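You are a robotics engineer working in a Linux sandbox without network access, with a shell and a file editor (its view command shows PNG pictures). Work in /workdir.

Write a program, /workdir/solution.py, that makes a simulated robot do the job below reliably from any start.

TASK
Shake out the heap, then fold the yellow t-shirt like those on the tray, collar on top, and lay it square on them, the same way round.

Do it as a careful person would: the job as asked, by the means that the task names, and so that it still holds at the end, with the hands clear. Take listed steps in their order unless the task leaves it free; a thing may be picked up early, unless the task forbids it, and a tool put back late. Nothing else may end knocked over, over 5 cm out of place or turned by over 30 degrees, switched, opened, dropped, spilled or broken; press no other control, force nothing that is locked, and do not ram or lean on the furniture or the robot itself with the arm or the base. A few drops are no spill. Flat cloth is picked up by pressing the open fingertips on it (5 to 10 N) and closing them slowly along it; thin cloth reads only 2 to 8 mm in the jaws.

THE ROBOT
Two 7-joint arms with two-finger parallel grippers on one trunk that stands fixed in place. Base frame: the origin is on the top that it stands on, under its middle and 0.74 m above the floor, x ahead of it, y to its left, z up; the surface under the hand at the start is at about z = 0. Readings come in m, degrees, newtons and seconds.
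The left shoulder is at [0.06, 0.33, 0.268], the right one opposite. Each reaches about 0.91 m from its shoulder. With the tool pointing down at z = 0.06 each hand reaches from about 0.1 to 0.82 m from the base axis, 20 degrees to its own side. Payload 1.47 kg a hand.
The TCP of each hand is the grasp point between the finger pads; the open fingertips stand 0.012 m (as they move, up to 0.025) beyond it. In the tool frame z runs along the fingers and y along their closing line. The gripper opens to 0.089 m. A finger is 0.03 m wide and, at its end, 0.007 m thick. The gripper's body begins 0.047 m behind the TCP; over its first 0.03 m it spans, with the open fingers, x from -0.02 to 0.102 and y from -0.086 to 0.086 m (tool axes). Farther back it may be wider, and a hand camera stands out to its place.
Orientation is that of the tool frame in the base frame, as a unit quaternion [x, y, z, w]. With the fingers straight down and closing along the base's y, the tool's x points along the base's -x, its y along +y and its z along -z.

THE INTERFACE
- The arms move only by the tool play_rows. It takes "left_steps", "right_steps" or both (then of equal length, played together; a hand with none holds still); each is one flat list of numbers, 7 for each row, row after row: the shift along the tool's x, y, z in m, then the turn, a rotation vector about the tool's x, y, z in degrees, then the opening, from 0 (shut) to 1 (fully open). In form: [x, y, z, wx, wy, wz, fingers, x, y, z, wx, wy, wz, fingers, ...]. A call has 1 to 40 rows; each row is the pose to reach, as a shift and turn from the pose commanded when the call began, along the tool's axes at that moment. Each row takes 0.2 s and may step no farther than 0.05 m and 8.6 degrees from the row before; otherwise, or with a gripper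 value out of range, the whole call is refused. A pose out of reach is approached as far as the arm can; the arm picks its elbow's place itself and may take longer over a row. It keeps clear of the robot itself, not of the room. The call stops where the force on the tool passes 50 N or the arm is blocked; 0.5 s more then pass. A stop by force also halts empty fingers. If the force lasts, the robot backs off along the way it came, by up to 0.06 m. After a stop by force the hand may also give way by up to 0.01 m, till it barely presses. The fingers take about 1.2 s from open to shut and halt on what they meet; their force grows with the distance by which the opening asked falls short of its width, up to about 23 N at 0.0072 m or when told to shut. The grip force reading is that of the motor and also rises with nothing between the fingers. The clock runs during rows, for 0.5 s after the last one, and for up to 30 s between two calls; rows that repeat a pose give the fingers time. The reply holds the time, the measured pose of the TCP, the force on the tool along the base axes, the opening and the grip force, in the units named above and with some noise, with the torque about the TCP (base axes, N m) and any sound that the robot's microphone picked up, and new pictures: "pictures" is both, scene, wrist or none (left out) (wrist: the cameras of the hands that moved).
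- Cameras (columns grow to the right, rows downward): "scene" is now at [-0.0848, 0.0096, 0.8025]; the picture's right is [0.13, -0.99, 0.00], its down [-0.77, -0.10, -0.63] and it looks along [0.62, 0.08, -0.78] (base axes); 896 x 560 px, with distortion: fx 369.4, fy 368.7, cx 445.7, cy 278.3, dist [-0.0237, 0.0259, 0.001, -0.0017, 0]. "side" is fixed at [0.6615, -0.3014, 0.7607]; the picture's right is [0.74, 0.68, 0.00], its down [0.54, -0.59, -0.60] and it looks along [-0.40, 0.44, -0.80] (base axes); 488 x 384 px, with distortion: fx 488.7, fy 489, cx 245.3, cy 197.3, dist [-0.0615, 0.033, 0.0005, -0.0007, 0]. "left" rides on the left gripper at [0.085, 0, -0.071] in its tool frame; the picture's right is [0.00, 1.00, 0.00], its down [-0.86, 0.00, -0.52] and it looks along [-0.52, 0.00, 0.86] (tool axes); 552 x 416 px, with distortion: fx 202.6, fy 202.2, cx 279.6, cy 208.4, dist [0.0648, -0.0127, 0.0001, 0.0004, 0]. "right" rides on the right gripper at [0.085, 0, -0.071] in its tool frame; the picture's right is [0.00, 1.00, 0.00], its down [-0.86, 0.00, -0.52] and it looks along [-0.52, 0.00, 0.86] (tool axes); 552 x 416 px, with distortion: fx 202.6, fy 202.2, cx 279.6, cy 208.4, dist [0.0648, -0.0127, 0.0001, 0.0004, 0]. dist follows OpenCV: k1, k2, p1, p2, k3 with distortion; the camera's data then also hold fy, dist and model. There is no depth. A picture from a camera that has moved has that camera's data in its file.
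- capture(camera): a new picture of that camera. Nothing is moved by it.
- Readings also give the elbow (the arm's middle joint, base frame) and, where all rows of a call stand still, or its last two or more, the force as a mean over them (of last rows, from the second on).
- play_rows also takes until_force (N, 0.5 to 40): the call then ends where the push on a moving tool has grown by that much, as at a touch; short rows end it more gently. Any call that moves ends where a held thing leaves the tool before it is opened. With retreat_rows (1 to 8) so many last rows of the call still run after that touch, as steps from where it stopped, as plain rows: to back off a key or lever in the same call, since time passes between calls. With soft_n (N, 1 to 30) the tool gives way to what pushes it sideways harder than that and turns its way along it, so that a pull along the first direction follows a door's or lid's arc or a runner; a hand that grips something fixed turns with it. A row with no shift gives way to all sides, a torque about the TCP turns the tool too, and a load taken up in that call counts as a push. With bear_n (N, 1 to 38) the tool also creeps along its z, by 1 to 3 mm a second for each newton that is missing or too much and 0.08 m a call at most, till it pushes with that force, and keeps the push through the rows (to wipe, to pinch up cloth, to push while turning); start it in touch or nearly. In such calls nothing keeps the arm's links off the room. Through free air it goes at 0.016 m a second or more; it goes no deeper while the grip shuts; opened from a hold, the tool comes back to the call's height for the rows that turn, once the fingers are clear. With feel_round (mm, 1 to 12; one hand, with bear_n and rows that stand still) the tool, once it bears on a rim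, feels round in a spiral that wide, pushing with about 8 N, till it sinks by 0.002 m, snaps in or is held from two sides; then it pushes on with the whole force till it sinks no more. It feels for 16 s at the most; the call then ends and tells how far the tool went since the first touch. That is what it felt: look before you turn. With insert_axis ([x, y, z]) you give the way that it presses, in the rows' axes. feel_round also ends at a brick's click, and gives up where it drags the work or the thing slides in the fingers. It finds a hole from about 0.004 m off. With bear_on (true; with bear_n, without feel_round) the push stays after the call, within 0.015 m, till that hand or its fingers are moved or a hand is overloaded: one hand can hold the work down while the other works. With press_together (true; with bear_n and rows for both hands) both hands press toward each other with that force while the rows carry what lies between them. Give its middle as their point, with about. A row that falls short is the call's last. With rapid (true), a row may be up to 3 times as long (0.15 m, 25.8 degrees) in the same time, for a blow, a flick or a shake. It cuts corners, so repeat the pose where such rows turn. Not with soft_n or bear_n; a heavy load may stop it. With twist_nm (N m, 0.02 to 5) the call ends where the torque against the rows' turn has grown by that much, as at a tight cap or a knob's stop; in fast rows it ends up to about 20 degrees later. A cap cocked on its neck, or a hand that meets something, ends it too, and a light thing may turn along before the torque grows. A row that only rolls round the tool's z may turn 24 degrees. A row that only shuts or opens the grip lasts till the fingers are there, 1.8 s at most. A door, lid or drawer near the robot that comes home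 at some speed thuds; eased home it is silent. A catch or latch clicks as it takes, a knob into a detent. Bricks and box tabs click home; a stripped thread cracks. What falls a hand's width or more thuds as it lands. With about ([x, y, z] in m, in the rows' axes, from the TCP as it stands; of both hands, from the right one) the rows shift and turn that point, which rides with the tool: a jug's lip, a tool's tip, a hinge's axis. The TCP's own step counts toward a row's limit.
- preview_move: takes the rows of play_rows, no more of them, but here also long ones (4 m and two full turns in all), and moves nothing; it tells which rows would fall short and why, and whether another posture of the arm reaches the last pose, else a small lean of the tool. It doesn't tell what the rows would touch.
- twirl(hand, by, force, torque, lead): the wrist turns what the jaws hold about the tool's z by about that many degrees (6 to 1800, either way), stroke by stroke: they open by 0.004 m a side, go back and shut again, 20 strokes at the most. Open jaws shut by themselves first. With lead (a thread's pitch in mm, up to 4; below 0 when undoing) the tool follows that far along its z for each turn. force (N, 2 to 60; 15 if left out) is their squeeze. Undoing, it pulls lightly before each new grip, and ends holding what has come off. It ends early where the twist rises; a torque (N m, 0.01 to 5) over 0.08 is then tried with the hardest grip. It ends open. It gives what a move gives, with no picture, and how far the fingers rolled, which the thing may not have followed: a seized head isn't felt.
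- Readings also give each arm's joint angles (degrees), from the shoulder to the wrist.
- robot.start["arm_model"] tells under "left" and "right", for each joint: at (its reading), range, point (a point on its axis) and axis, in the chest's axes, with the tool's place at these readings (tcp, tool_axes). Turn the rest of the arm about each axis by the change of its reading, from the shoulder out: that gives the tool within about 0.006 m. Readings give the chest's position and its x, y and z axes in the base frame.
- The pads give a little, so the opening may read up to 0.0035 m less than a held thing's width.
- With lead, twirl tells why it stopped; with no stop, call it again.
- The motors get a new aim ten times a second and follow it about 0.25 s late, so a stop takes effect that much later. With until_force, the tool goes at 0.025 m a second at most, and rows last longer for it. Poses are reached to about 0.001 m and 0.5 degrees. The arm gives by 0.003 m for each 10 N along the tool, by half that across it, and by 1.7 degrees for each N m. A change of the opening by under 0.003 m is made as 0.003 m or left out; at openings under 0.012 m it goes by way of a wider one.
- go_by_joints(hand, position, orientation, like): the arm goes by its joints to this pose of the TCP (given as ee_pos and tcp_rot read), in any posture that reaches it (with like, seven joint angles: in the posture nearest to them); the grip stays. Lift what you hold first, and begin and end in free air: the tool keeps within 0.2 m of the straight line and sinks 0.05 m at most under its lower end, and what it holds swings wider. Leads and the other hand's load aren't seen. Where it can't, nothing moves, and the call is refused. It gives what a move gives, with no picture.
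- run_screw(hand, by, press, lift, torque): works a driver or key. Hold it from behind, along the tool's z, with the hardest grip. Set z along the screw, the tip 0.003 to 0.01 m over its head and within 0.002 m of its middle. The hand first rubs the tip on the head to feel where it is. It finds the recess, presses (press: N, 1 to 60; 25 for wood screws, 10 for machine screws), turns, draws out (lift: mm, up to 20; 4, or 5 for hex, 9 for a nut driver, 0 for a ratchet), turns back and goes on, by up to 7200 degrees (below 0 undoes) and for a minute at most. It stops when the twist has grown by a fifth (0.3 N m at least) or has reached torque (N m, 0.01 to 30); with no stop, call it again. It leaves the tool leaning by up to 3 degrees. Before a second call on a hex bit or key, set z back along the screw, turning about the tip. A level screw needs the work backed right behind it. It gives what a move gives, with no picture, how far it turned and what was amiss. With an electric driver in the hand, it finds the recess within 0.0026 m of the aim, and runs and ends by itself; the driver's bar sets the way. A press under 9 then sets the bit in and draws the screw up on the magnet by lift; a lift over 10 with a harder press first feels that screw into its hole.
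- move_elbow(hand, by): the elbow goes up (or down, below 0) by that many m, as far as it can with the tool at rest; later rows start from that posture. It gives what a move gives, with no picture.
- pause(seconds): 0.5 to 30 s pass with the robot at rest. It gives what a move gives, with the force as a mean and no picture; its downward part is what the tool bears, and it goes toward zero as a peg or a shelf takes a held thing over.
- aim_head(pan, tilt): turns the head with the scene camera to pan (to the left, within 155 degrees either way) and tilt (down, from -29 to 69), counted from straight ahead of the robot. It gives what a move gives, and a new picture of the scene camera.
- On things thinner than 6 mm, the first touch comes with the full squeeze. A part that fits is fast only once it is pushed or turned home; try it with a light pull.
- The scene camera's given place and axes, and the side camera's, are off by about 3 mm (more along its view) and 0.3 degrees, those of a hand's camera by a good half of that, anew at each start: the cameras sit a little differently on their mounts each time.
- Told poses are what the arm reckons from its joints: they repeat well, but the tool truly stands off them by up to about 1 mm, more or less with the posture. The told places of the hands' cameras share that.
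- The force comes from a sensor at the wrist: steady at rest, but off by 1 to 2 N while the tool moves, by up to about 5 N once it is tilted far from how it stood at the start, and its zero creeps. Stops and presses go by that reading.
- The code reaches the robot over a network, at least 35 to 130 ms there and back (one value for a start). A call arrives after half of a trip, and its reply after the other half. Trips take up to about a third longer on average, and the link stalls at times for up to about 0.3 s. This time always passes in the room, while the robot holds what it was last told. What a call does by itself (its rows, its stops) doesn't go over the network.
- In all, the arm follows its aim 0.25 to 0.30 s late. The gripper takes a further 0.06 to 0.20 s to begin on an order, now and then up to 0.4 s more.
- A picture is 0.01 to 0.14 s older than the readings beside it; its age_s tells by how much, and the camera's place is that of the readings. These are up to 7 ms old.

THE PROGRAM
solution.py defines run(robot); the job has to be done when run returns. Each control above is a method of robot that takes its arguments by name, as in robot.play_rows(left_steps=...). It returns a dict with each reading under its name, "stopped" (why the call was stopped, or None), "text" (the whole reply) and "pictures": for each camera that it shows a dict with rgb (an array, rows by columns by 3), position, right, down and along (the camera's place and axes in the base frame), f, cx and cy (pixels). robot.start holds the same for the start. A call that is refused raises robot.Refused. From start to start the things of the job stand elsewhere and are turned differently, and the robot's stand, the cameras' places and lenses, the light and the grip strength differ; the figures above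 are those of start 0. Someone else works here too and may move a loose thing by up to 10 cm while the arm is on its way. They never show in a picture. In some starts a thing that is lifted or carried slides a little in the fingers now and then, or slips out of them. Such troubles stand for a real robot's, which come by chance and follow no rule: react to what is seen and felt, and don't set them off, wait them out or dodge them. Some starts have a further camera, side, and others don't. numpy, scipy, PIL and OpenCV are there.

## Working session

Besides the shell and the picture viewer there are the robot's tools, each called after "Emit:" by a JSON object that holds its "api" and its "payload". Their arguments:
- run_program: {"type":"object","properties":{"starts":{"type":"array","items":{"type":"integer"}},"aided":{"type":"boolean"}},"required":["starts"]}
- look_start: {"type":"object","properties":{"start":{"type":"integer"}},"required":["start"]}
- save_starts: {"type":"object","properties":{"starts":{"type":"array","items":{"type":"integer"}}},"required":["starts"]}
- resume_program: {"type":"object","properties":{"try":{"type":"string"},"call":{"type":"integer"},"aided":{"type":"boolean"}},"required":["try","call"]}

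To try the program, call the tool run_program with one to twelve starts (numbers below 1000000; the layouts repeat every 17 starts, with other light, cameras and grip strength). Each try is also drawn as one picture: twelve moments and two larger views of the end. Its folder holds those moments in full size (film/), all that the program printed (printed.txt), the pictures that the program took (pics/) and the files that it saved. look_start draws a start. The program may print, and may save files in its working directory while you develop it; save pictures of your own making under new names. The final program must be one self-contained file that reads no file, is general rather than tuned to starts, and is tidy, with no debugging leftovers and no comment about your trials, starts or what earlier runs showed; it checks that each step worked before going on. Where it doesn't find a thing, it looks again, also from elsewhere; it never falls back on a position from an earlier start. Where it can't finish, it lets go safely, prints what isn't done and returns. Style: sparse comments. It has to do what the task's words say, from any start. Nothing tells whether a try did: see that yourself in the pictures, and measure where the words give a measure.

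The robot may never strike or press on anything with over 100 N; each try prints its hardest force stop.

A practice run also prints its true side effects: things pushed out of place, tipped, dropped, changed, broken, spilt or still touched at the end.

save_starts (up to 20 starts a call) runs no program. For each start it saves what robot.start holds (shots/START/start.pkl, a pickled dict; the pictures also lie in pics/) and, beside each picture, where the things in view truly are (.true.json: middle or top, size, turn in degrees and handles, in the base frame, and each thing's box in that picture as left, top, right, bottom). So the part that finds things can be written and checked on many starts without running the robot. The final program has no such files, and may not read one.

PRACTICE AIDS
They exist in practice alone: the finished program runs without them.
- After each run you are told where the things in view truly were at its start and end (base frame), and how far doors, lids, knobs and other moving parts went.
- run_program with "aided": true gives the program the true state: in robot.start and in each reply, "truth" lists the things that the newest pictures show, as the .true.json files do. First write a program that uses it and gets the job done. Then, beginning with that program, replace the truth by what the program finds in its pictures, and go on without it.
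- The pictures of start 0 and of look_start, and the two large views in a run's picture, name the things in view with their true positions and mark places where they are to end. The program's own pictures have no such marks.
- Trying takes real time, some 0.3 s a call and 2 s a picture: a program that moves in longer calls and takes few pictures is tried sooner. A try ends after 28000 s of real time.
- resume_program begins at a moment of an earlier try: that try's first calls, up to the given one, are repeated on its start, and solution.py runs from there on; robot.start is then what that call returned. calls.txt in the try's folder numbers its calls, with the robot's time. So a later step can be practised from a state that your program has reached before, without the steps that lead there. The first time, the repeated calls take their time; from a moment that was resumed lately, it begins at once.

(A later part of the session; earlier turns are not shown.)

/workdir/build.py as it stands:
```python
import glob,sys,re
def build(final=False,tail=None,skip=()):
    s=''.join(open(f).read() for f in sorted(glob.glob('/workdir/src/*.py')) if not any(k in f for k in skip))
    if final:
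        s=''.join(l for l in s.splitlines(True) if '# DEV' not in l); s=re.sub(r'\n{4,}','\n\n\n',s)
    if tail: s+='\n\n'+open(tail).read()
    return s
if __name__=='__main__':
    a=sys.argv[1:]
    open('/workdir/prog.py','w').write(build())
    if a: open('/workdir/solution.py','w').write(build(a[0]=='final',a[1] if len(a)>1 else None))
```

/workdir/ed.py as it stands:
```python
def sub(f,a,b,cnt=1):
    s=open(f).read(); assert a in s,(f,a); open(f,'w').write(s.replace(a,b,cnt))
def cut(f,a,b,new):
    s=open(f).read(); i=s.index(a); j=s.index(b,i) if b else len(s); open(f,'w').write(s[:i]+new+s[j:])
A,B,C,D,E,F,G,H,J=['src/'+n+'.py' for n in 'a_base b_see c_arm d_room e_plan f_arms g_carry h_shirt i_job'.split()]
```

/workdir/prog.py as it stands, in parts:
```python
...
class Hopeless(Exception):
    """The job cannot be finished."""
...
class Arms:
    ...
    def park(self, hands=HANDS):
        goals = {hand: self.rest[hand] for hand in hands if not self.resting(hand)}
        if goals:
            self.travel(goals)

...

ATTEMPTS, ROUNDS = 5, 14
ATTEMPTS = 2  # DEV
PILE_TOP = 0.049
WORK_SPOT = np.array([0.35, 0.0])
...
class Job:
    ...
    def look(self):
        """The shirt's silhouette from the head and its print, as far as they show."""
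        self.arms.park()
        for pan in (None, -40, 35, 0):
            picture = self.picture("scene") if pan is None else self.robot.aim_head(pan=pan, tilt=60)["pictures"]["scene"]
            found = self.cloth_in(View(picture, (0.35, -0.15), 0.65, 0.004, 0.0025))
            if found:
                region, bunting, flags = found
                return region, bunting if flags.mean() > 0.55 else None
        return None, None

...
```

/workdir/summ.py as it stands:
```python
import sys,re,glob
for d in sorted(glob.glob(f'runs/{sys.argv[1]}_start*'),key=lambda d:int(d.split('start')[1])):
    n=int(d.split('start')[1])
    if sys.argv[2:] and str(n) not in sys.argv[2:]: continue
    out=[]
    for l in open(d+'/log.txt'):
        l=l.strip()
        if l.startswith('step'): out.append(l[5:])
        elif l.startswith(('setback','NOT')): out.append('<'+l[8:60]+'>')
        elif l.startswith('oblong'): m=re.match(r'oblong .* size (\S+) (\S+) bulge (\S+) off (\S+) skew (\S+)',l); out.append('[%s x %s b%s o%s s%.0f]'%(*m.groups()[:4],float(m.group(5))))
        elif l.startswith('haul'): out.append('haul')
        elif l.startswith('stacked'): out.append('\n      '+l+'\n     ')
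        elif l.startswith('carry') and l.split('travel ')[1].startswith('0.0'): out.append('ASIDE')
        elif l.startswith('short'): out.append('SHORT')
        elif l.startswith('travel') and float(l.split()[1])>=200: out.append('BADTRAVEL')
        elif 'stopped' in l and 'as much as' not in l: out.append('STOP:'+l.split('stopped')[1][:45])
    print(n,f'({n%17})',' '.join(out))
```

View /workdir/pics/t.png

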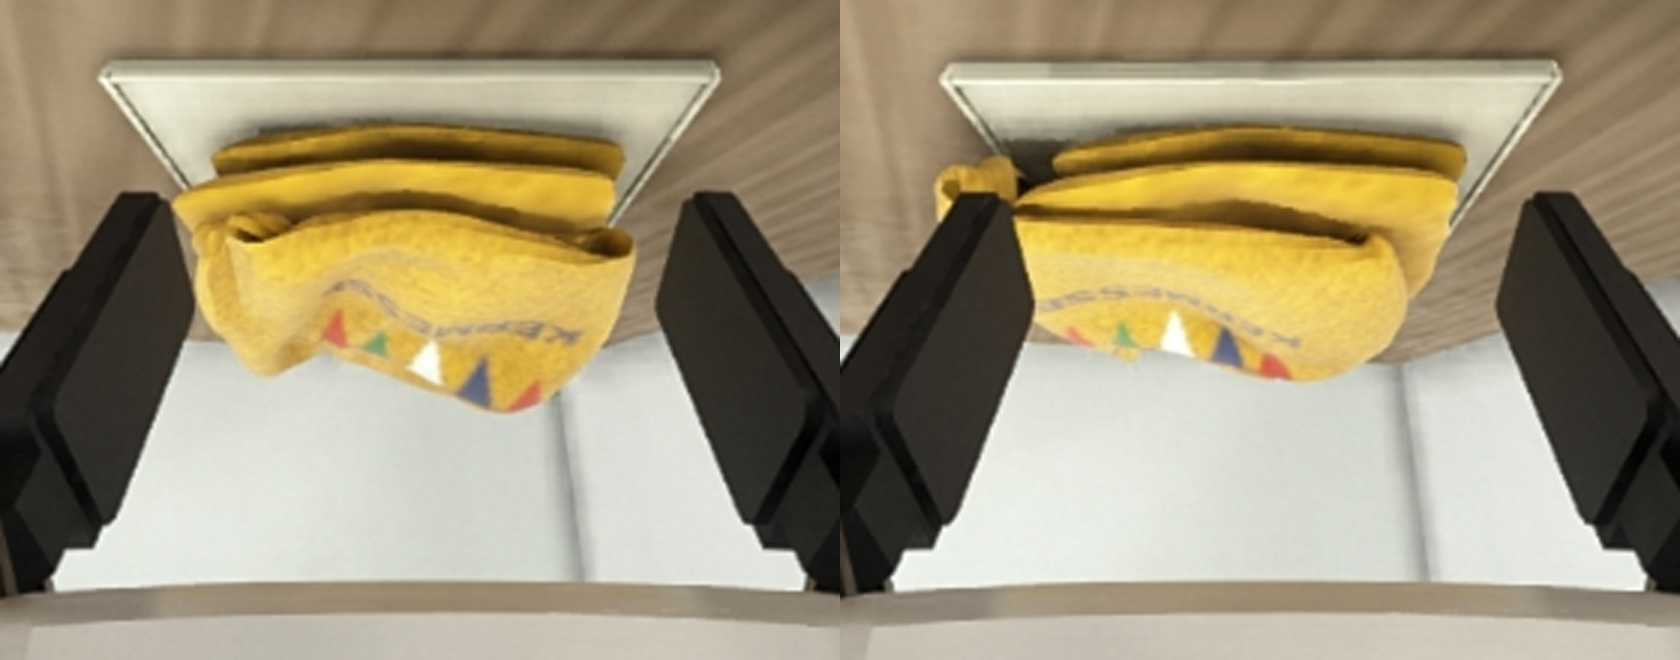

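```bash
cd /workdir && cat > e3.py <<'EOF'
from ed import *
sub(J,"ATTEMPTS, ROUNDS = 5, 14\nATTEMPTS = 2  # DEV\n","ATTEMPTS, ROUNDS, PATIENCE = 5, 14, 2400\nPATIENCE = 760  # DEV\n")
sub(J,'''        self.arms.park()
        for pan in (None, -40''','''        self.arms.park()
        if self.arms.reading["t"] > PATIENCE:
            raise Hopeless("the shirt is still not folded after a long time")
        for pan in (None, -40''')
EOF
python3 e3.py && python3 build.py dev && cp -r src src_035
```

```text
(no output)
```

Emit:
{"api": "run_program", "payload": {"starts": [307,308,309,310,311,314,315,317,318,319,320,322], "aided": true}}

```text
start 307: the program ran to its end; ended at 778 s after 311 calls; force stops 0; side effects: none; picture: runs/035_start307/film.png
truly, at the start (base frame, m): yellow t-shirt middle [0.571, -0.274, 0.038], its own corners (two of the hem, then the upper outer ends) [[0.651, -0.303, 0.002], [0.561, -0.299, 0.002], [0.576, -0.172, 0.001], [0.611, -0.359, 0.001]], the middle of its top edge [0.497, -0.195, 0.001], 17% lying open; tea towel middle [0.684, -0.399, 0.635], its own corners [[0.69, -0.611, 0.483], [0.699, -0.195, 0.475], [0.674, -0.193, 0.481], [0.667, -0.595, 0.47]], 6% lying open; folded yellow t-shirt middle [0.136, -0.548, 0.039], turned -87.0 degrees; folded yellow t-shirt middle [0.147, -0.541, 0.018], turned -89.0 degrees; cream parts tray middle [0.142, -0.545, 0.006], turned -88.0 degrees
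truly, at the end (base frame, m): yellow t-shirt middle [0.436, -0.084, 0.006], its own corners (two of the hem, then the upper outer ends) [[0.452, -0.134, 0.002], [0.656, -0.273, 0.011], [0.288, -0.292, 0.001], [0.404, 0.197, 0.025]], the middle of its top edge [0.243, -0.018, 0.002], 69% lying open; folded yellow t-shirt middle [0.141, -0.564, 0.039], turned -84.0 degrees; folded yellow t-shirt middle [0.149, -0.549, 0.018], turned -89.0 degrees; cream parts tray middle [0.143, -0.553, 0.006], turned -87.0 degrees
Not done: the shirt is still not folded after a long time

start 308: the program ran to its end; ended at 664 s after 250 calls; force stops 0; side effects: none; picture: runs/035_start308/film.png
truly, at the start (base frame, m): yellow t-shirt middle [0.532, -0.021, 0.038], its own corners (two of the hem, then the upper outer ends) [[0.581, 0.048, 0.002], [0.554, -0.038, 0.002], [0.436, 0.011, 0.001], [0.625, -0.005, 0.001]], the middle of its top edge [0.437, -0.071, 0.001], 17% lying open; folded yellow t-shirt middle [0.352, -0.426, 0.039], turned -57.0 degrees; folded yellow t-shirt middle [0.36, -0.421, 0.018], turned -60.0 degrees; cream parts tray middle [0.355, -0.421, 0.006], turned -58.0 degrees; tea towel middle [0.695, -0.011, 0.635], its own corners [[0.85, -0.156, 0.483], [0.561, 0.144, 0.475], [0.543, 0.128, 0.481], [0.822, -0.162, 0.47]], 6% lying open
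truly, at the end (base frame, m): yellow t-shirt middle [0.352, -0.431, 0.063], its own corners (two of the hem, then the upper outer ends) [[0.418, -0.358, 0.051], [0.45, -0.44, 0.053], [0.369, -0.416, 0.05], [0.371, -0.415, 0.071]], the middle of its top edge [0.455, -0.341, 0.053], 30% lying open; folded yellow t-shirt middle [0.354, -0.423, 0.039], turned -55.0 degrees; folded yellow t-shirt middle [0.364, -0.419, 0.018], turned -58.0 degrees; cream parts tray middle [0.358, -0.417, 0.006], turned -56.0 degrees

start 309: the program ran to its end; ended at 727 s after 314 calls; force stops 0; side effects: none; picture: runs/035_start309/film.png
truly, at the start (base frame, m): yellow t-shirt middle [0.492, 0.102, 0.038], its own corners (two of the hem, then the upper outer ends) [[0.555, 0.162, 0.002], [0.508, 0.08, 0.002], [0.407, 0.158, 0.001], [0.586, 0.093, 0.001]], the middle of its top edge [0.387, 0.078, 0.001], 17% lying open; folded yellow t-shirt middle [0.378, -0.43, 0.039], turned -51.0 degrees; folded yellow t-shirt middle [0.386, -0.426, 0.018], turned -54.0 degrees; cream parts tray middle [0.381, -0.425, 0.006], turned -52.0 degrees
truly, at the end (base frame, m): yellow t-shirt middle [0.395, -0.428, 0.069], its own corners (two of the hem, then the upper outer ends) [[0.481, -0.321, 0.04], [0.497, -0.456, 0.055], [0.427, -0.433, 0.08], [0.383, -0.408, 0.05]], the middle of its top edge [0.461, -0.339, 0.064], 23% lying open; folded yellow t-shirt middle [0.387, -0.43, 0.039], turned -49.0 degrees; folded yellow t-shirt middle [0.394, -0.424, 0.018], turned -52.0 degrees; cream parts tray middle [0.389, -0.425, 0.006], turned -51.0 degrees
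Not done: the tray is not back in its place

start 310: the program ran to its end; ended at 478 s after 177 calls; force stops 0; side effects: none; picture: runs/035_start310/film.png
truly, at the start (base frame, m): yellow t-shirt middle [0.481, -0.291, 0.038], its own corners (two of the hem, then the upper outer ends) [[0.563, -0.313, 0.002], [0.473, -0.317, 0.002], [0.479, -0.19, 0.001], [0.528, -0.373, 0.001]], the middle of its top edge [0.402, -0.219, 0.001], 17% lying open; tea towel middle [0.584, -0.399, 0.635], its own corners [[0.59, -0.611, 0.483], [0.599, -0.195, 0.475], [0.574, -0.193, 0.481], [0.567, -0.595, 0.47]], 6% lying open
truly, at the end (base frame, m): yellow t-shirt middle [-0.012, -0.551, 0.063], its own corners (two of the hem, then the upper outer ends) [[0.102, -0.548, 0.054], [0.108, -0.59, 0.051], [-0.01, -0.548, 0.069], [-0.027, -0.538, 0.05]], the middle of its top edge [0.107, -0.516, 0.067], 27% lying open; folded yellow t-shirt middle [-0.003, -0.551, 0.039], turned -86.0 degrees; folded yellow t-shirt middle [0.008, -0.544, 0.018], turned -88.0 degrees; cream parts tray middle [0.002, -0.548, 0.006], turned -87.0 degrees

start 311: the program ran to its end; ended at 485 s after 165 calls; force stops 0; side effects: none; picture: runs/035_start311/film.png
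truly, at the start (base frame, m): yellow t-shirt middle [0.36, -0.205, 0.038], its own corners (two of the hem, then the upper outer ends) [[0.444, -0.213, 0.002], [0.356, -0.232, 0.002], [0.34, -0.105, 0.001], [0.42, -0.277, 0.001]], the middle of its top edge [0.269, -0.146, 0.001], 17% lying open; tea towel middle [0.534, -0.349, 0.635], its own corners [[0.54, -0.561, 0.483], [0.549, -0.145, 0.475], [0.524, -0.143, 0.481], [0.517, -0.545, 0.47]], 6% lying open
truly, at the end (base frame, m): yellow t-shirt middle [0.089, -0.616, 0.065], its own corners (two of the hem, then the upper outer ends) [[0.173, -0.684, 0.051], [0.151, -0.728, 0.051], [0.086, -0.716, 0.069], [0.094, -0.603, 0.058]], the middle of its top edge [0.211, -0.635, 0.057], 28% lying open; folded yellow t-shirt middle [0.094, -0.607, 0.039], turned -112.0 degrees; folded yellow t-shirt middle [0.104, -0.604, 0.018], turned -115.0 degrees; cream parts tray middle [0.1, -0.607, 0.006], turned -113.0 degrees; tea towel middle [0.534, -0.349, 0.635], its own corners [[0.54, -0.561, 0.483], [0.549, -0.145, 0.475], [0.524, -0.143, 0.481], [0.517, -0.545, 0.47]], 6% lying open

start 314: the program ran to its end; ended at 839 s after 283 calls; force stops 0; side effects: none; picture: runs/035_start314/film.png
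truly, at the start (base frame, m): yellow t-shirt middle [0.394, -0.218, 0.038], its own corners (two of the hem, then the upper outer ends) [[0.476, -0.241, 0.002], [0.386, -0.244, 0.002], [0.393, -0.116, 0.001], [0.44, -0.301, 0.001]], the middle of its top edge [0.316, -0.145, 0.001], 17% lying open; tea towel middle [0.484, -0.399, 0.635], its own corners [[0.49, -0.611, 0.483], [0.499, -0.195, 0.475], [0.474, -0.193, 0.481], [0.467, -0.595, 0.47]], 6% lying open
truly, at the end (base frame, m): yellow t-shirt middle [-0.068, -0.617, 0.07], its own corners (two of the hem, then the upper outer ends) [[0.029, -0.599, 0.051], [-0.015, -0.558, 0.051], [-0.048, -0.628, 0.05], [-0.052, -0.554, 0.075]], the middle of its top edge [0.048, -0.652, 0.054], 23% lying open; tea towel middle [0.484, -0.399, 0.635], its own corners [[0.49, -0.611, 0.483], [0.499, -0.195, 0.475], [0.474, -0.193, 0.481], [0.467, -0.595, 0.47]], 6% lying open
Not done: the shirt is still not folded after a long time

start 315: the program ran to its end; ended at 600 s after 238 calls; force stops 0; side effects: none; picture: runs/035_start315/film.png
truly, at the start (base frame, m): yellow t-shirt middle [0.51, -0.041, 0.038], its own corners (two of the hem, then the upper outer ends) [[0.595, -0.021, 0.002], [0.516, -0.068, 0.002], [0.458, 0.047, 0.001], [0.591, -0.09, 0.001]], the middle of its top edge [0.405, -0.016, 0.001], 17% lying open
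truly, at the end (base frame, m): yellow t-shirt middle [0.441, -0.512, 0.062], its own corners (two of the hem, then the upper outer ends) [[0.557, -0.446, 0.044], [0.529, -0.522, 0.06], [0.471, -0.469, 0.066], [0.438, -0.516, 0.05]], the middle of its top edge [0.56, -0.48, 0.053], 28% lying open; folded yellow t-shirt middle [0.442, -0.511, 0.039], turned -78.0 degrees; folded yellow t-shirt middle [0.447, -0.502, 0.018], turned -80.0 degrees; cream parts tray middle [0.449, -0.507, 0.006], turned -79.0 degrees

start 317: the program ran to its end; ended at 542 s after 230 calls; force stops 0; side effects: none; picture: runs/035_start317/film.png
truly, at the start (base frame, m): yellow t-shirt middle [0.467, 0.079, 0.038], its own corners (two of the hem, then the upper outer ends) [[0.547, 0.109, 0.002], [0.475, 0.054, 0.002], [0.406, 0.161, 0.001], [0.552, 0.04, 0.001]], the middle of its top edge [0.36, 0.093, 0.001], 17% lying open; tea towel middle [0.695, -0.011, 0.635], its own corners [[0.85, -0.156, 0.483], [0.561, 0.144, 0.475], [0.543, 0.128, 0.481], [0.822, -0.162, 0.47]], 6% lying open
truly, at the end (base frame, m): yellow t-shirt middle [0.503, -0.521, 0.061], its own corners (two of the hem, then the upper outer ends) [[0.534, -0.395, 0.057], [0.558, -0.465, 0.051], [0.494, -0.505, 0.05], [0.54, -0.524, 0.059]], the middle of its top edge [0.573, -0.413, 0.05], 29% lying open; folded yellow t-shirt middle [0.509, -0.521, 0.039], turned -33.0 degrees; folded yellow t-shirt middle [0.508, -0.504, 0.018], turned -36.0 degrees; cream parts tray middle [0.51, -0.515, 0.006], turned -34.0 degrees

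start 318: the program ran to its end; ended at 868 s after 343 calls; force stops 0; side effects: none; picture: runs/035_start318/film.png
truly, at the start (base frame, m): yellow t-shirt middle [0.546, -0.012, 0.038], its own corners (two of the hem, then the upper outer ends) [[0.626, 0.018, 0.002], [0.554, -0.038, 0.002], [0.485, 0.069, 0.001], [0.631, -0.052, 0.001]], the middle of its top edge [0.439, 0.001, 0.001], 17% lying open
truly, at the end (base frame, m): yellow t-shirt middle [0.472, -0.529, 0.062], its own corners (two of the hem, then the upper outer ends) [[0.547, -0.453, 0.051], [0.591, -0.53, 0.064], [0.464, -0.49, 0.066], [0.464, -0.52, 0.056]], the middle of its top edge [0.558, -0.439, 0.053], 28% lying open; folded yellow t-shirt middle [0.482, -0.516, 0.039], turned -48.0 degrees; folded yellow t-shirt middle [0.488, -0.51, 0.018], turned -51.0 degrees; cream parts tray middle [0.484, -0.51, 0.006], turned -49.0 degrees

start 319: the program ran to its end; ended at 815 s after 330 calls; force stops 1, the hardest at 50 N; side effects: none; picture: runs/035_start319/film.png
truly, at the start (base frame, m): yellow t-shirt middle [0.474, -0.042, 0.038], its own corners (two of the hem, then the upper outer ends) [[0.52, 0.03, 0.002], [0.496, -0.057, 0.002], [0.376, -0.013, 0.001], [0.566, -0.022, 0.001]], the middle of its top edge [0.38, -0.095, 0.001], 17% lying open; tea towel middle [0.695, -0.011, 0.635], its own corners [[0.85, -0.156, 0.483], [0.561, 0.144, 0.475], [0.543, 0.128, 0.481], [0.822, -0.162, 0.47]], 6% lying open
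truly, at the end (base frame, m): yellow t-shirt middle [0.499, -0.165, 0.006], its own corners (two of the hem, then the upper outer ends) [[0.351, -0.197, 0.01], [0.405, 0.112, 0.002], [0.281, -0.173, 0.005], [0.66, -0.369, 0.012]], the middle of its top edge [0.515, -0.333, 0.004], 54% lying open; folded yellow t-shirt middle [0.394, -0.527, 0.039], turned -36.0 degrees; folded yellow t-shirt middle [0.386, -0.51, 0.018], turned -43.0 degrees; cream parts tray middle [0.385, -0.518, 0.006], turned -42.0 degrees
Not done: the shirt is still not folded after a long time

start 320: the program ran to its end; ended at 645 s after 298 calls; force stops 0; side effects: none; picture: runs/035_start320/film.png
truly, at the start (base frame, m): yellow t-shirt middle [0.548, 0.015, 0.038], its own corners (two of the hem, then the upper outer ends) [[0.621, 0.058, 0.002], [0.561, -0.009, 0.002], [0.473, 0.085, 0.001], [0.639, -0.008, 0.001]], the middle of its top edge [0.44, 0.009, 0.001], 17% lying open
truly, at the end (base frame, m): yellow t-shirt middle [0.417, -0.534, 0.062], its own corners (two of the hem, then the upper outer ends) [[0.44, -0.44, 0.058], [0.483, -0.453, 0.051], [0.396, -0.518, 0.05], [0.462, -0.525, 0.065]], the middle of its top edge [0.477, -0.423, 0.045], 28% lying open; folded yellow t-shirt middle [0.421, -0.532, 0.039], turned -28.0 degrees; folded yellow t-shirt middle [0.418, -0.516, 0.018], turned -30.0 degrees; cream parts tray middle [0.421, -0.526, 0.006], turned -29.0 degrees
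Not done: the tray is not back in its place

start 322: the program ran to its end; ended at 790 s after 259 calls; force stops 0; side effects: none; picture: runs/035_start322/film.png
truly, at the start (base frame, m): yellow t-shirt middle [0.338, -0.163, 0.038], its own corners (two of the hem, then the upper outer ends) [[0.421, -0.175, 0.002], [0.329, -0.189, 0.002], [0.338, -0.061, 0.001], [0.383, -0.246, 0.001]], the middle of its top edge [0.26, -0.089, 0.001], 17% lying open; tea towel middle [0.484, -0.399, 0.635], its own corners [[0.49, -0.611, 0.483], [0.499, -0.195, 0.475], [0.474, -0.193, 0.481], [0.467, -0.595, 0.47]], 6% lying open
truly, at the end (base frame, m): yellow t-shirt middle [0.342, -0.014, 0.013], its own corners (two of the hem, then the upper outer ends) [[0.311, -0.081, 0.005], [0.433, -0.274, 0.006], [0.33, -0.18, 0.001], [0.35, 0.259, 0.01]], the middle of its top edge [0.327, 0.039, 0.002], 42% lying open; tea towel middle [0.484, -0.399, 0.635], its own corners [[0.49, -0.611, 0.483], [0.499, -0.195, 0.475], [0.474, -0.193, 0.481], [0.467, -0.595, 0.47]], 6% lying open
Not done: the shirt is still not folded after a long time
```

```bash
cd /workdir; python3 summ.py 035 | cut -c1-900; python3 top.py 035 308 309 310 311 314 315 317 318 320
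```

```text
307 (1) heap tip ends side side waist [0.238 x 0.346 b0.023 o-0.022 s5] [0.235 x 0.212 b0.014 o-0.005 s5] haul [0.236 x 0.213 b0.012 o-0.005 s4] 
      stacked reach [0.033, -0.003] along 0.007 across 0.01 turn 0.318 flags 0.9687501 [0.8790000081062317, 0.1679999977350235, 0.8240000009536743, 0.44999998807907104]
      <the fingers caught no cloth> ASIDE haul heap <the fingers caught no cloth> heap tip tip ends ends tip ends < the shirt is still not folded after a long time>
308 (2) haul BADTRAVEL heap tip ends tip ends side side ends side waist [0.253 x 0.384 b0.028 o-0.002 s0] [0.257 x 0.208 b0.007 o-0.006 s1] haul STOP: in row 10 (right hand): the held thing left  SHORT haul [0.256 x 0.208 b0.007 o-0.006 s1] 
      stacked reach [0.009, 0.009] along 0.001 across 0.013 turn 0.378 flags 1.1192756 [0.7450000047683716, 0.328000009059906, 0.6060000061988831, 0.19900000095367432]
      haul STOP: in row 26 (right hand): the held thing left  SHORT haul 
      stacked reach [0.007, 0.009] along 0.001 across 0.014 turn 0.962 flags 1.0984733 [0.7279999852180481, 0.5649999976158142, 0.2849999964237213, 0.5360000133514404]
     
309 (3) haul heap tip ends side waist [0.235 x 0.369 b0.035 o-0.009 s-5] [0.25 x 0.192 b0.017 o-0.017 s-4] haul STOP: in row 36 (right hand): the held thing left  SHORT BADTRAVEL haul STOP: in row 10 (right hand): the held thing left  SHORT haul BADTRAVEL STOP: in row 8 (right hand): the held thing left t SHORT BADTRAVEL haul STOP: in row 9 (right hand): the held thing left t SHORT haul BADTRAVEL STOP: in row 9 (right hand): the held thing left t SHORT BADTRAVEL haul SHORT <the left hand did not get where it should> SHORT haul STOP: in row 9 (right hand): the held thing left t SHORT haul BADTRAVEL [0.249 x 0.192 b0.015 o-0.018 s-5] 
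      stacked reach [0.006, 0.007] along 0.008 across 0.01 turn 2.343 flags 1.0285653 [0.8220000267028809, 0.2800000011920929, 0.9269999861717224, 0.1459999978542328]
      haul STOP: in row 8 (right hand): the held thing left t SHORT haul haul STOP: in row 9 (right hand): the held thing left t SHORT haul STOP: in row 10 (right hand): the held thing left  SHORT haul STOP: in row 9 (right hand): the held thing left t SHORT haul STOP: in row 9 (right hand): the held thing left t SHORT haul STOP: in row 11 (right hand): the held thing left  SHORT haul STOP: in row 10 (right hand): the held thing left  SHORT < the tray is not back in its place> haul
310 (4) heap tip ends side side waist [0.23 x 0.34 b0.024 o-0.018 s-2] [0.242 x 0.193 b0.021 o-0.019 s-13] haul [0.242 x 0.192 b0.021 o-0.019 s-15] 
      stacked reach [-0.003, 0.001] along 0.001 across 0.013 turn 1.387 flags 1.0805789 [0.828000009059906, 0.7360000014305115, 0.8930000066757202, 0.3409999907016754]
      haul 
      stacked reach [-0.003, 0.002] along -0.001 across 0.012 turn 0.812 flags 1.11409 [0.8130000233650208, 0.8090000152587891, 0.45100000500679016, 0.9319999814033508]
     
311 (5) heap tip ends side waist [0.238 x 0.371 b0.024 o0.02 s1] [0.25 x 0.198 b0.009 o-0.014 s2] haul [0.252 x 0.198 b0.01 o-0.015 s1] 
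      stacked reach [0.0, 0.008] along -0.006 across 0.014 turn 1.779 flags 1.0760361 [0.6840000152587891, 0.7889999747276306, 0.7490000128746033, 0.12600000202655792]
      haul 
      stacked reach [-0.0, 0.005] along -0.008 across 0.016 turn -0.443 flags 1.1217679 [0.8109999895095825, 0.6809999942779541, 0.2590000033378601, 0.902999997138977]
     
314 (8) heap tip ends tip ends ends <the fingers caught no cloth> ends tip tip ends side waist [0.237 x 0.38 b0.026 o-0.012 s1] [0.232 x 0.222 b0.036 o0.023 s-1] haul [0.233 x 0.221 b0.035 o0.022 s-2] <the shirt on the pile does not show its print> < the shirt is still not folded after a long time> haul
315 (9) heap tip ends ends tip ends side waist [0.239 x 0.351 b0.029 o-0.027 s-3] [0.24 x 0.211 b0.021 o0.001 s-7] haul STOP: in row 23 (right hand): the held thing left  SHORT haul STOP: in row 21 (right hand): the held thing left  SHORT haul [0.239 x 0.211 b0.021 o0.001 s-8] 
      stacked reach [-0.002, -0.002] along 0.003 across -0.003 turn 2.711 flags 1.0427983 [0.8090000152587891, 0.7049999833106995, 0.7730000019073486, 0.28700000047683716]
      haul STOP: in row 24 (right hand): the held thing left  SHORT haul STOP: in row 21 (right hand): the held thing left  haul 
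      stacked reach [-0.001, 0.001] along -0.001 across -0.008 turn 1.912 flags 1.1156965 [0.7910000085830688, 0.7480000257492065, 0.2370000034570694, 0.9179999828338623]
     
317 (11) heap tip ends side side waist [0.242 x 0.388 b0.025 o0.014 s-1] [0.244 x 0.206 b0.006 o0.006 s-4] haul STOP: in row 21 (right hand): the held thing left  SHORT haul STOP: in row 12 (right hand): the held thing left  SHORT haul STOP: in row 9 (right hand): the held thing left t SHORT haul STOP: in row 15 (right hand): the held thing left  haul [0.245 x 0.206 b0.007 o0.006 s-4] 
      stacked reach [0.005, 0.003] along 0.007 across 0.005 turn 0.213 flags 1.0069568 [0.875, 0.47600001096725464, 0.781000018119812, 0.14499999582767487]
      haul STOP: in row 19 (right hand): the held thing left  SHORT haul STOP: in row 16 (right hand): the held thing left  SHORT BADTRAVEL haul STOP: in row 13 (right hand): the held thing left  SHORT haul 
      stacked reach [-0.0, 0.001] along 0.003 across -0.001 turn 2.754 flags 0.96501774 [0.6830000281333923, 0.8059999942779541, 0.0430000014603138, 0.9359999895095825]
     
318 (12) heap tip ends ends tip ends side side side waist [0.246 x 0.404 b0.044 o-0.028 s-9] <the shirt is not folded in half neatly> tip ends side waist [0.238 x 0.385 b0.041 o-0.025 s-5] [0.244 x 0.204 b0.005 o-0.004 s-1] haul STOP: in row 22 (right hand): the held thing left  SHORT BADTRAVEL haul STOP: in row 15 (right hand): the held thing left  SHORT haul [0.244 x 0.205 b0.005 o-0.003 s-1] 
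      stacked reach [0.011, -0.002] along -0.009 across -0.003 turn 3.795 flags 1.019692 [0.9100000262260437, 0.47999998927116394, 0.8730000257492065, 0.328000009059906]
      haul STOP: in row 26 (right hand): the held thing left  SHORT haul BADTRAVEL STOP: in row 13 (right hand): the held thing left  SHORT haul BADTRAVEL STOP: in row 18 (right hand): the held thing left  SHORT haul 
      stacked reach [0.013, 0.001] along -0.013 across -0.005 turn 3.037 flags 1.1026317 [0.9340000152587891, 0.0560000017285347, 0.6819999814033508, 0.878000020980835]
     
319 (13) haul STOP: in row 15 (right hand): the force on the too SHORT haul heap tip ends side waist [0.233 x 0.388 b0.041 o-0.021 s-2] [0.24 x 0.203 b0.005 o-0.007 s-2] haul [0.241 x 0.203 b0.006 o-0.007 s-2] 
      stacked reach [-0.003, -0.0] along 0.001 across 0.022 turn -1.19 flags 1.0531198 [0.7860000133514404, 0.699999988079071, 0.921999990940094, 0.2800000011920929]
      <the fingers caught no cloth> ASIDE haul heap tip ends side waist [0.256 x 0.358 b0.041 o0.03 s10] <the shirt is not folded in half neatly> tip ends ends < the shirt is still not folded after a long time> haul STOP: in row 37 (right hand): the held thing left  SHORT haul
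320 (14) heap tip ends side waist [0.244 x 0.387 b0.029 o0.015 s4] [0.247 x 0.211 b0.023 o0.002 s2] haul STOP: in row 26 (right hand): the held thing left  SHORT haul STOP: in row 12 (right hand): the held thing left  SHORT haul STOP: in row 11 (right hand): the held thing left  SHORT haul STOP: in row 9 (right hand): the held thing left t SHORT haul [0.247 x 0.211 b0.023 o0.002 s2] 
      stacked reach [0.002, -0.001] along 0.007 across 0.007 turn -2.339 flags 1.1150864 [0.878000020980835, 0.5830000042915344, 0.7390000224113464, 0.1599999964237213]
      haul STOP: in row 12 (right hand): the held thing left  SHORT haul STOP: in row 10 (right hand): the held thing left  SHORT haul STOP: in row 9 (right hand): the held thing left t SHORT haul STOP: in row 10 (right hand): the held thing left  SHORT haul STOP: in row 8 (right hand): the held thing left t SHORT haul STOP: in row 9 (right hand): the held thing left t SHORT haul STOP: in row 6 (right hand): the held thing left t SHORT haul STOP: in row 9 (right hand): the held thing left t SHORT < the tray is not back in its place> haul STOP: in row 9 (right hand): the held thing left t SHORT haul STOP: in row 10 (right hand): the held thing left  SHORT haul STOP: in row 9 (right hand): the held thing left t SHORT haul
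322 (16) heap tip ends tip ends ends tip tip ends tip ends <the cloth is not in the fingers> tip ends tip <the shirt could not be shaken out flat> tip < the shirt is still not folded after a long time>
```

View /workdir/pics/t.png

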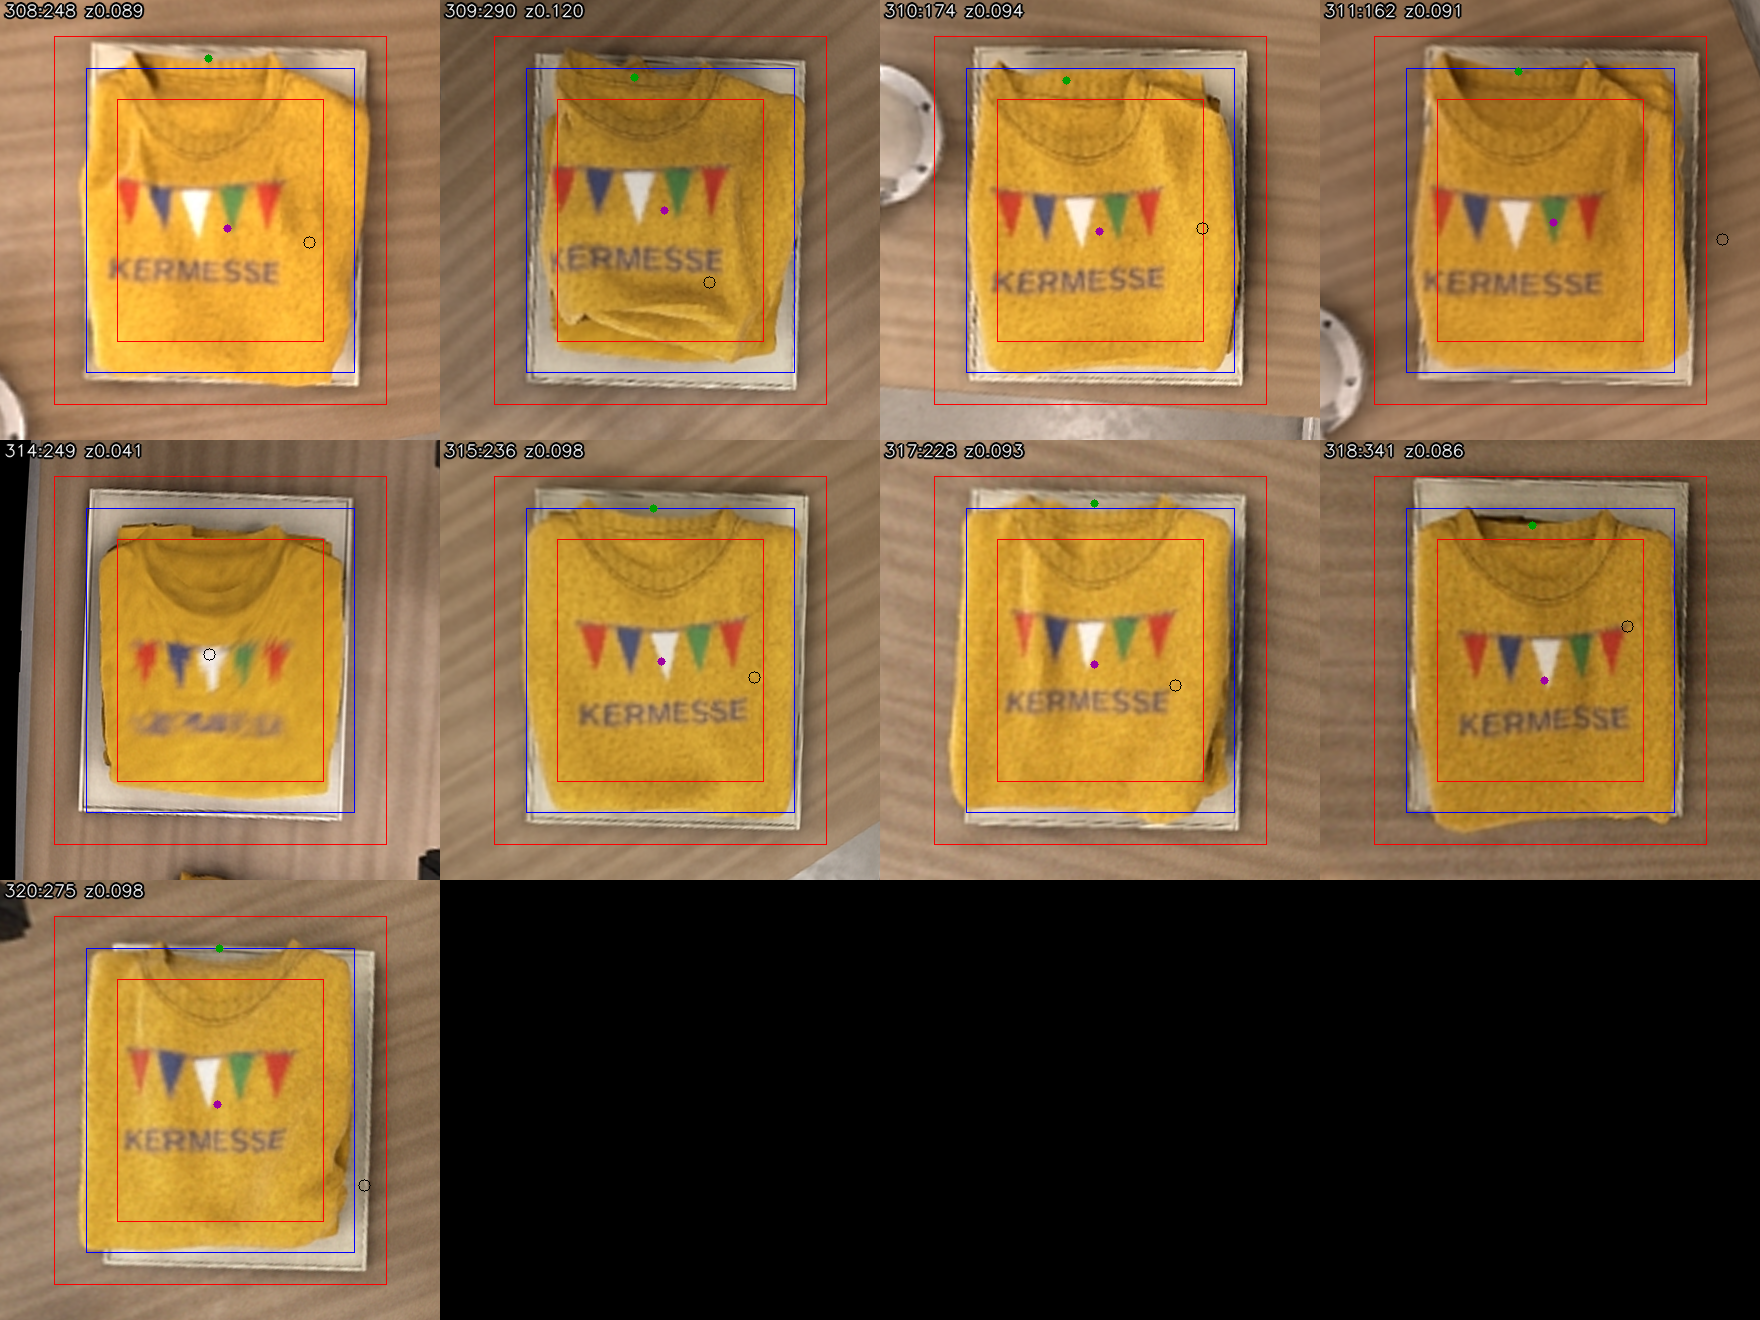

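```bash
cd /workdir && for s in 320 309; do grep -v "picture" runs/035_start$s/log.txt | awk '/^haul/{c++} c>=1 && c<=3' | cut -c1-330 | grep -v "^  travel" | head -42; echo; done
```

```text
haul right 1 [0.431, -0.536, 60.233] [0.502, -0.283, -44.75] 1.453 1.363
    l 286.3 [0.25, 0.241, 0.279] [-25, 0, 0] F [0.1, 0.5, 0.0] w 0.0890 [45, -57, -12, 146, -10, 90, 13] 
    l 287.5 [0.249, 0.241, 0.279] [-25, 0, 0] F [0.2, 0.6, -0.1] w 0.0890 [24, -55, 1, 146, 1, 89, -1] 
    r 292.1 [0.524, -0.375, 0.113] [-30, -9, -16] F [0.0, 0.1, 0.0] w 0.0147 [4, 13, -3, 116, -17, 62, 42] 
rim [0.432, -0.535, 60.233] [0.001, -0.0] [0.9819999933242798, 0.020999999716877937, 0.08799999952316284, 0.9549999833106995]
    r 293.7 [0.506, -0.408, 0.023] [-30, -9, -16] F [-0.1, 0.1, -0.4] w 0.0147 [2, 20, -5, 124, -20, 46, 42] 
    r 295.0 [0.505, -0.407, 0.006] [-30, -9, -16] F [-0.2, 0.1, -0.4] w 0.0147 [2, 22, -5, 124, -20, 44, 43] 
    r 296.2 [0.505, -0.408, 0.007] [-30, -9, -16] F [-2.8, -1.5, 4.0] w 0.0048 [2, 22, -5, 124, -21, 45, 43] 
    r 302.2 [0.628, -0.357, 0.012] [-90, -18, 1] F [-1.3, 0.7, 2.4] w 0.0000 [3, 48, -8, 76, 6, 73, 84] stopped in row 26 (right hand): the held thing left the tool; the commanded pose is now th
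short right [0.015, 0.026, 0.005, -322.878, -3.793, -10.09] t: 302.2
left_ee_pos: [0.2496, 0.2412, 0.3032]
left_tcp_rot: [0.976, -0.217, 0.0, 0.002]
left_force: [0.2, 0.6, -0.1]
left_ft_torque: [-0.1, 0.04, 0.01]
left_gripper_width: 0.089
left_gripper_force: 0.0
left_joint angles: [24.1, -55.1, 0.5, 146.2, 0.6, 89.0, -0.8]
left_elbow: [-0.132, 0.415, 0.4792]
right_ee_pos: [0.6352, -0.3576, 0.0346]
right_tcp_rot: [-0.697, 0.7, 0.114, -0.106]
right_force: [-1.3, 0.7, 2.4]
right_ft_torque: [-0.02, -0.01, -0.01]
right_gripper_width: 0.0
right_gripper_force: 17.8
right_joint angles: [2.6, 48.5, -7.6, 76.3, 5.6, 73.4, 84.5]
right_elbow: [0.3142, -0.3261, 0.4
    r 303.5 [0.628, -0.357, 0.011] [-90, -18, 1] F [-0.3, 0.1, -0.4] w 0.0147 [3, 48, -8, 76, 6, 73, 84] 
    r 305.1 [0.668, -0.358, 0.116] [-90, -18, 1] F [-0.4, -0.5, -0.7] w 0.0147 [1, 54, -8, 49, 6, 95, 85] 
rim [0.48, -0.391, 14.881] [0.002, -0.014] [0.925000011920929, 0.0, 0.1599999964237213, 0.19200000166893005]
haul right 1 [0.48, -0.391, 14.881] [0.502, -0.283, -44.75] 1.92 1.856
    r 314.0 [0.662, -0.347, 0.113] [85, 0, 0] F [-0.1, -0.2, -0.5] w 0.0147 [-18, 32, 21, 91, -13, 59, -79] 
    r 316.0 [0.66, -0.342, 0.112] [105, -6, -1] F [-0.5, -0.2, -0.3] w 0.0147 [-17, 38, 23, 81, -16, 70, -96] 
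    r 317.4 [0.66, -0.343, 0.113] [105, -6, -1] F [-0.3, -0.4, -0.4] w 0.0147 [-2, 36, 1, 81, -2, 69, -104] 
rim [0.483, -0.39, 13.331] [0.004, 0.0] [0.8330000042915344, 0.0, 0.6069999933242798, 0.08699999749660492]
    r 319.3 [0.627, -0.357, 0.022] [105, -17, -5] F [-0.1, 0.2, 0.3] w 0.0147 [0, 46, 0, 78, -5, 73, -103] 
    r 320.5 [0.625, -0.356, 0.007] [105, -17, -5] F [-0.2, 0.1, 0.1] w 0.0147 [-1, 48, 0, 79, -5, 71, -103] 
    r 321.7 [0.624, -0.357, 0.008] [104, -18, -5] F [-5.6, -0.3, 2.7] w 0.0048 [-1, 47, 0, 79, -5, 71, -102] 
    r 325.0 [0.647, -0.373, 0.012] [77, -17, 5] F [0.0, -0.1, 0.8] w 0.0000 [-4, 52, -2, 70, 4, 76, -84] stopped in row 12 (right hand): the held thing left the tool; the commanded pose is now th
short right [0.041, 0.014, 0.005, 31.689, -4.051, -8.126] t: 325.0
left_ee_pos: [0.2496, 0.2412, 0.3032]
left_tcp_rot: [0.976, -0.217, 0.0, 0.002]
left_force: [0.2, 0.7, -0.2]

haul right -1 [0.384, -0.425, 37.676] [0.504, -0.64, 45.0] 0.578 0.203
    r 28.1 [0.237, -0.538, 0.112] [-53, 14, 11] F [-0.1, 0.0, 0.6] w 0.0147 [-29, -36, -36, 162, -3, 51, -5] 
    r 29.6 [0.237, -0.538, 0.112] [-53, 14, 11] F [-0.3, -0.2, 0.3] w 0.0147 [-62, -29, -2, 161, 21, 54, -24] 
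rim [0.382, -0.429, 37.676] [-0.004, -0.002] [0.024000000208616257, 0.9819999933242798, 0.03799999877810478, 0.9750000238418579]
    r 31.2 [0.264, -0.52, 0.023] [-52, 14, 11] F [-0.4, 0.3, 0.0] w 0.0147 [-52, -12, -1, 166, 36, 32, -32] 
    r 32.4 [0.267, -0.519, 0.007] [-53, 14, 11] F [-0.9, -0.5, 1.0] w 0.0147 [-49, -8, -1, 165, 41, 28, -36] 
    r 33.6 [0.267, -0.519, 0.008] [-53, 14, 11] F [0.1, 1.6, 4.0] w 0.0048 [-49, -8, -1, 166, 41, 28, -35] 
    r 41.6 [0.405, -0.741, 0.008] [-44, 13, 13] F [3.2, 2.7, 6.4] w 0.0048 [-53, 32, -4, 108, 27, 47, -32] 
    r 43.1 [0.405, -0.741, 0.008] [-44, 13, 13] F [0.0, 0.3, 0.2] w 0.0147 [-53, 32, -4, 108, 27, 47, -32] 
    r 44.7 [0.372, -0.771, 0.11] [-45, 13, 13] F [-0.2, -0.3, 0.3] w 0.0147 [-56, 23, -7, 102, 23, 62, -30] 
rim [0.505, -0.635, 46.55] [0.004, 0.003] [0.026000000536441803, 0.9829999804496765, 0.027000000700354576, 0.9810000061988831]
    r 48.8 [0.267, -0.367, 0.279] [-10, 0, 0] F [0.0, 0.1, 0.2] w 0.0147 [-25, -56, 9, 146, 7, 90, -10] 
    r 49.9 [0.266, -0.367, 0.28] [-10, 0, 0] F [0.0, 0.4, 0.4] w 0.0147 [-10, -55, 0, 146, 0, 89, 0] 
cloth [0.504, 0.113] area 0.19 bunting [0.531, 0.065, 265.11] [0.0, 0.49799999594688416, 0.03999999910593033, 0.0, 0.8450000286102295]
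fit None None length 0.25622255
step heap
carry ('right',) from [[0.488, 0.113]] to [0.377, 0.081, 90.0] travel -0.5 cost 0.273 2.068
    r 57.6 [0.488, 0.113, 0.125] [90, 9, 8] F [-0.4, 0.0, 0.3] w 0.0888 [27, 25, 22, 103, -14, 42, -35] 
    r 59.7 [0.488, 0.112, 0.125] [90, 9, 8] F [-0.1, 0.1, 0.1] w 0.0888 [45, 23, 2, 103, -2, 42, -42] 
  new cloth 0.0
    r 60.7 [0.488, 0.12, 0.056] [90, 0, 13] F [0.1, 0.0, 0.2] w 0.0888 [37, 33, 8, 100, 8, 39, -53] 
    r 64.1 [0.488, 0.119, 0.055] [90, 0, 13] F [-0.2, 0.1, 0.5] w 0.0096 [37, 33, 8, 100, 8, 39, -53] 
    r 69.7 [0.374, -0.417, 0.502] [28, 0, 0] F [0.0, 0.2, -0.1] w 0.0088 [19, -19, -23, 83, -8, 114, -34] 
  shake gap 0.179
    r 72.5 [0.375, -0.415, 0.502] [28, 0, 0] F [-0.4, 0.0, -0.5] w 0.0088 [18, -18, -23, 82, -8, 114, -35] 
    r 78.8 [0.377, 0.082, 0.018] [96, 0, 0] F [-0.4, -2.0, 7.6] w 0.0083 [50, 25, 3, 117, -3, 38, -41] 
    r 81.1 [0.377, 0.083, 0.019] [96, 0, 0] F [-0.2, 0.7, 1.1] w 0.0317 [50, 25, 3, 116, -3, 38, -41] 
    r 82.1 [0.377, 0.079, 0.079] [96, 0, 0] F [-0.3, 0.3, -0.3] w 0.0317 [48, 18, 4, 116, -2, 46, -43] 
    r 87.7 [0.267, -0.367, 0.28] [-10, 0, 0] F [0.3, 0.2, 0.2] w 0.0317 [7, -56, -10, 146, -8, 90, 11] 
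    r 88.8 [0.267, -0.367, 0.279] [-10, 0, 0] F [0.0, 0.6, 0.0] w 0.0317 [-10, -55, 0, 146, 0, 89, 0] 
cloth [0.402, -0.003] area 0.29 bunting [0.458, -0.044, 264.631] [0.0, 0.02500000037252903, 0.00800000037997961, 0.6359999775886536, 0.9929999709129333]
fit None None length 0.30863613
step tip
carry ('right',) from [[0.364, -0.136]] to [0.73, -0.357, -30.0] travel -0.6 cost 0.4 0.089
    r 93.1 [0.365, -0.136, 0.078] [-26, 0, 0] F [-0.1, 0.2, 0.7] w 0.0376 [-9, -11, 42, 149, 12, 40, 49] 
    r 94.7 [0.365, -0.136, 0.077] [-26, 0, 0] F [0.1, 0.1, 0.3] w 0.0376 [30, -8, 2, 149, 1, 39, 58] 
  new cloth 0.0
    r 95.8 [0.364, -0.136, 0.009] [-25, 0, 0] F [-0.4, 0.0, 2.5] w 0.0376 [30, 4, 3, 151, -1, 26, 58] 
    r 99.0 [0.367, -0.135, 0.008] [-25, 0, 0] F [1.0, 0.0, 6.2] w 0.0024 [30, 4, 3, 152, 0, 24, 58] 
    r 102.8 [0.211, -0.055, 0.557] [3, 0, 0] F [-0.2, 0.2, -0.4] w 0.0024 [40, -10, 16, 64, 3, 126, 55] 
  shake gap 0.145
    r 106.2 [0.212, -0.055, 0.557] [3, 0, 0] F [-0.4, 0.2, -0.7] w 0.0024 [40, -10, 16, 63, 3, 126, 55] 
```

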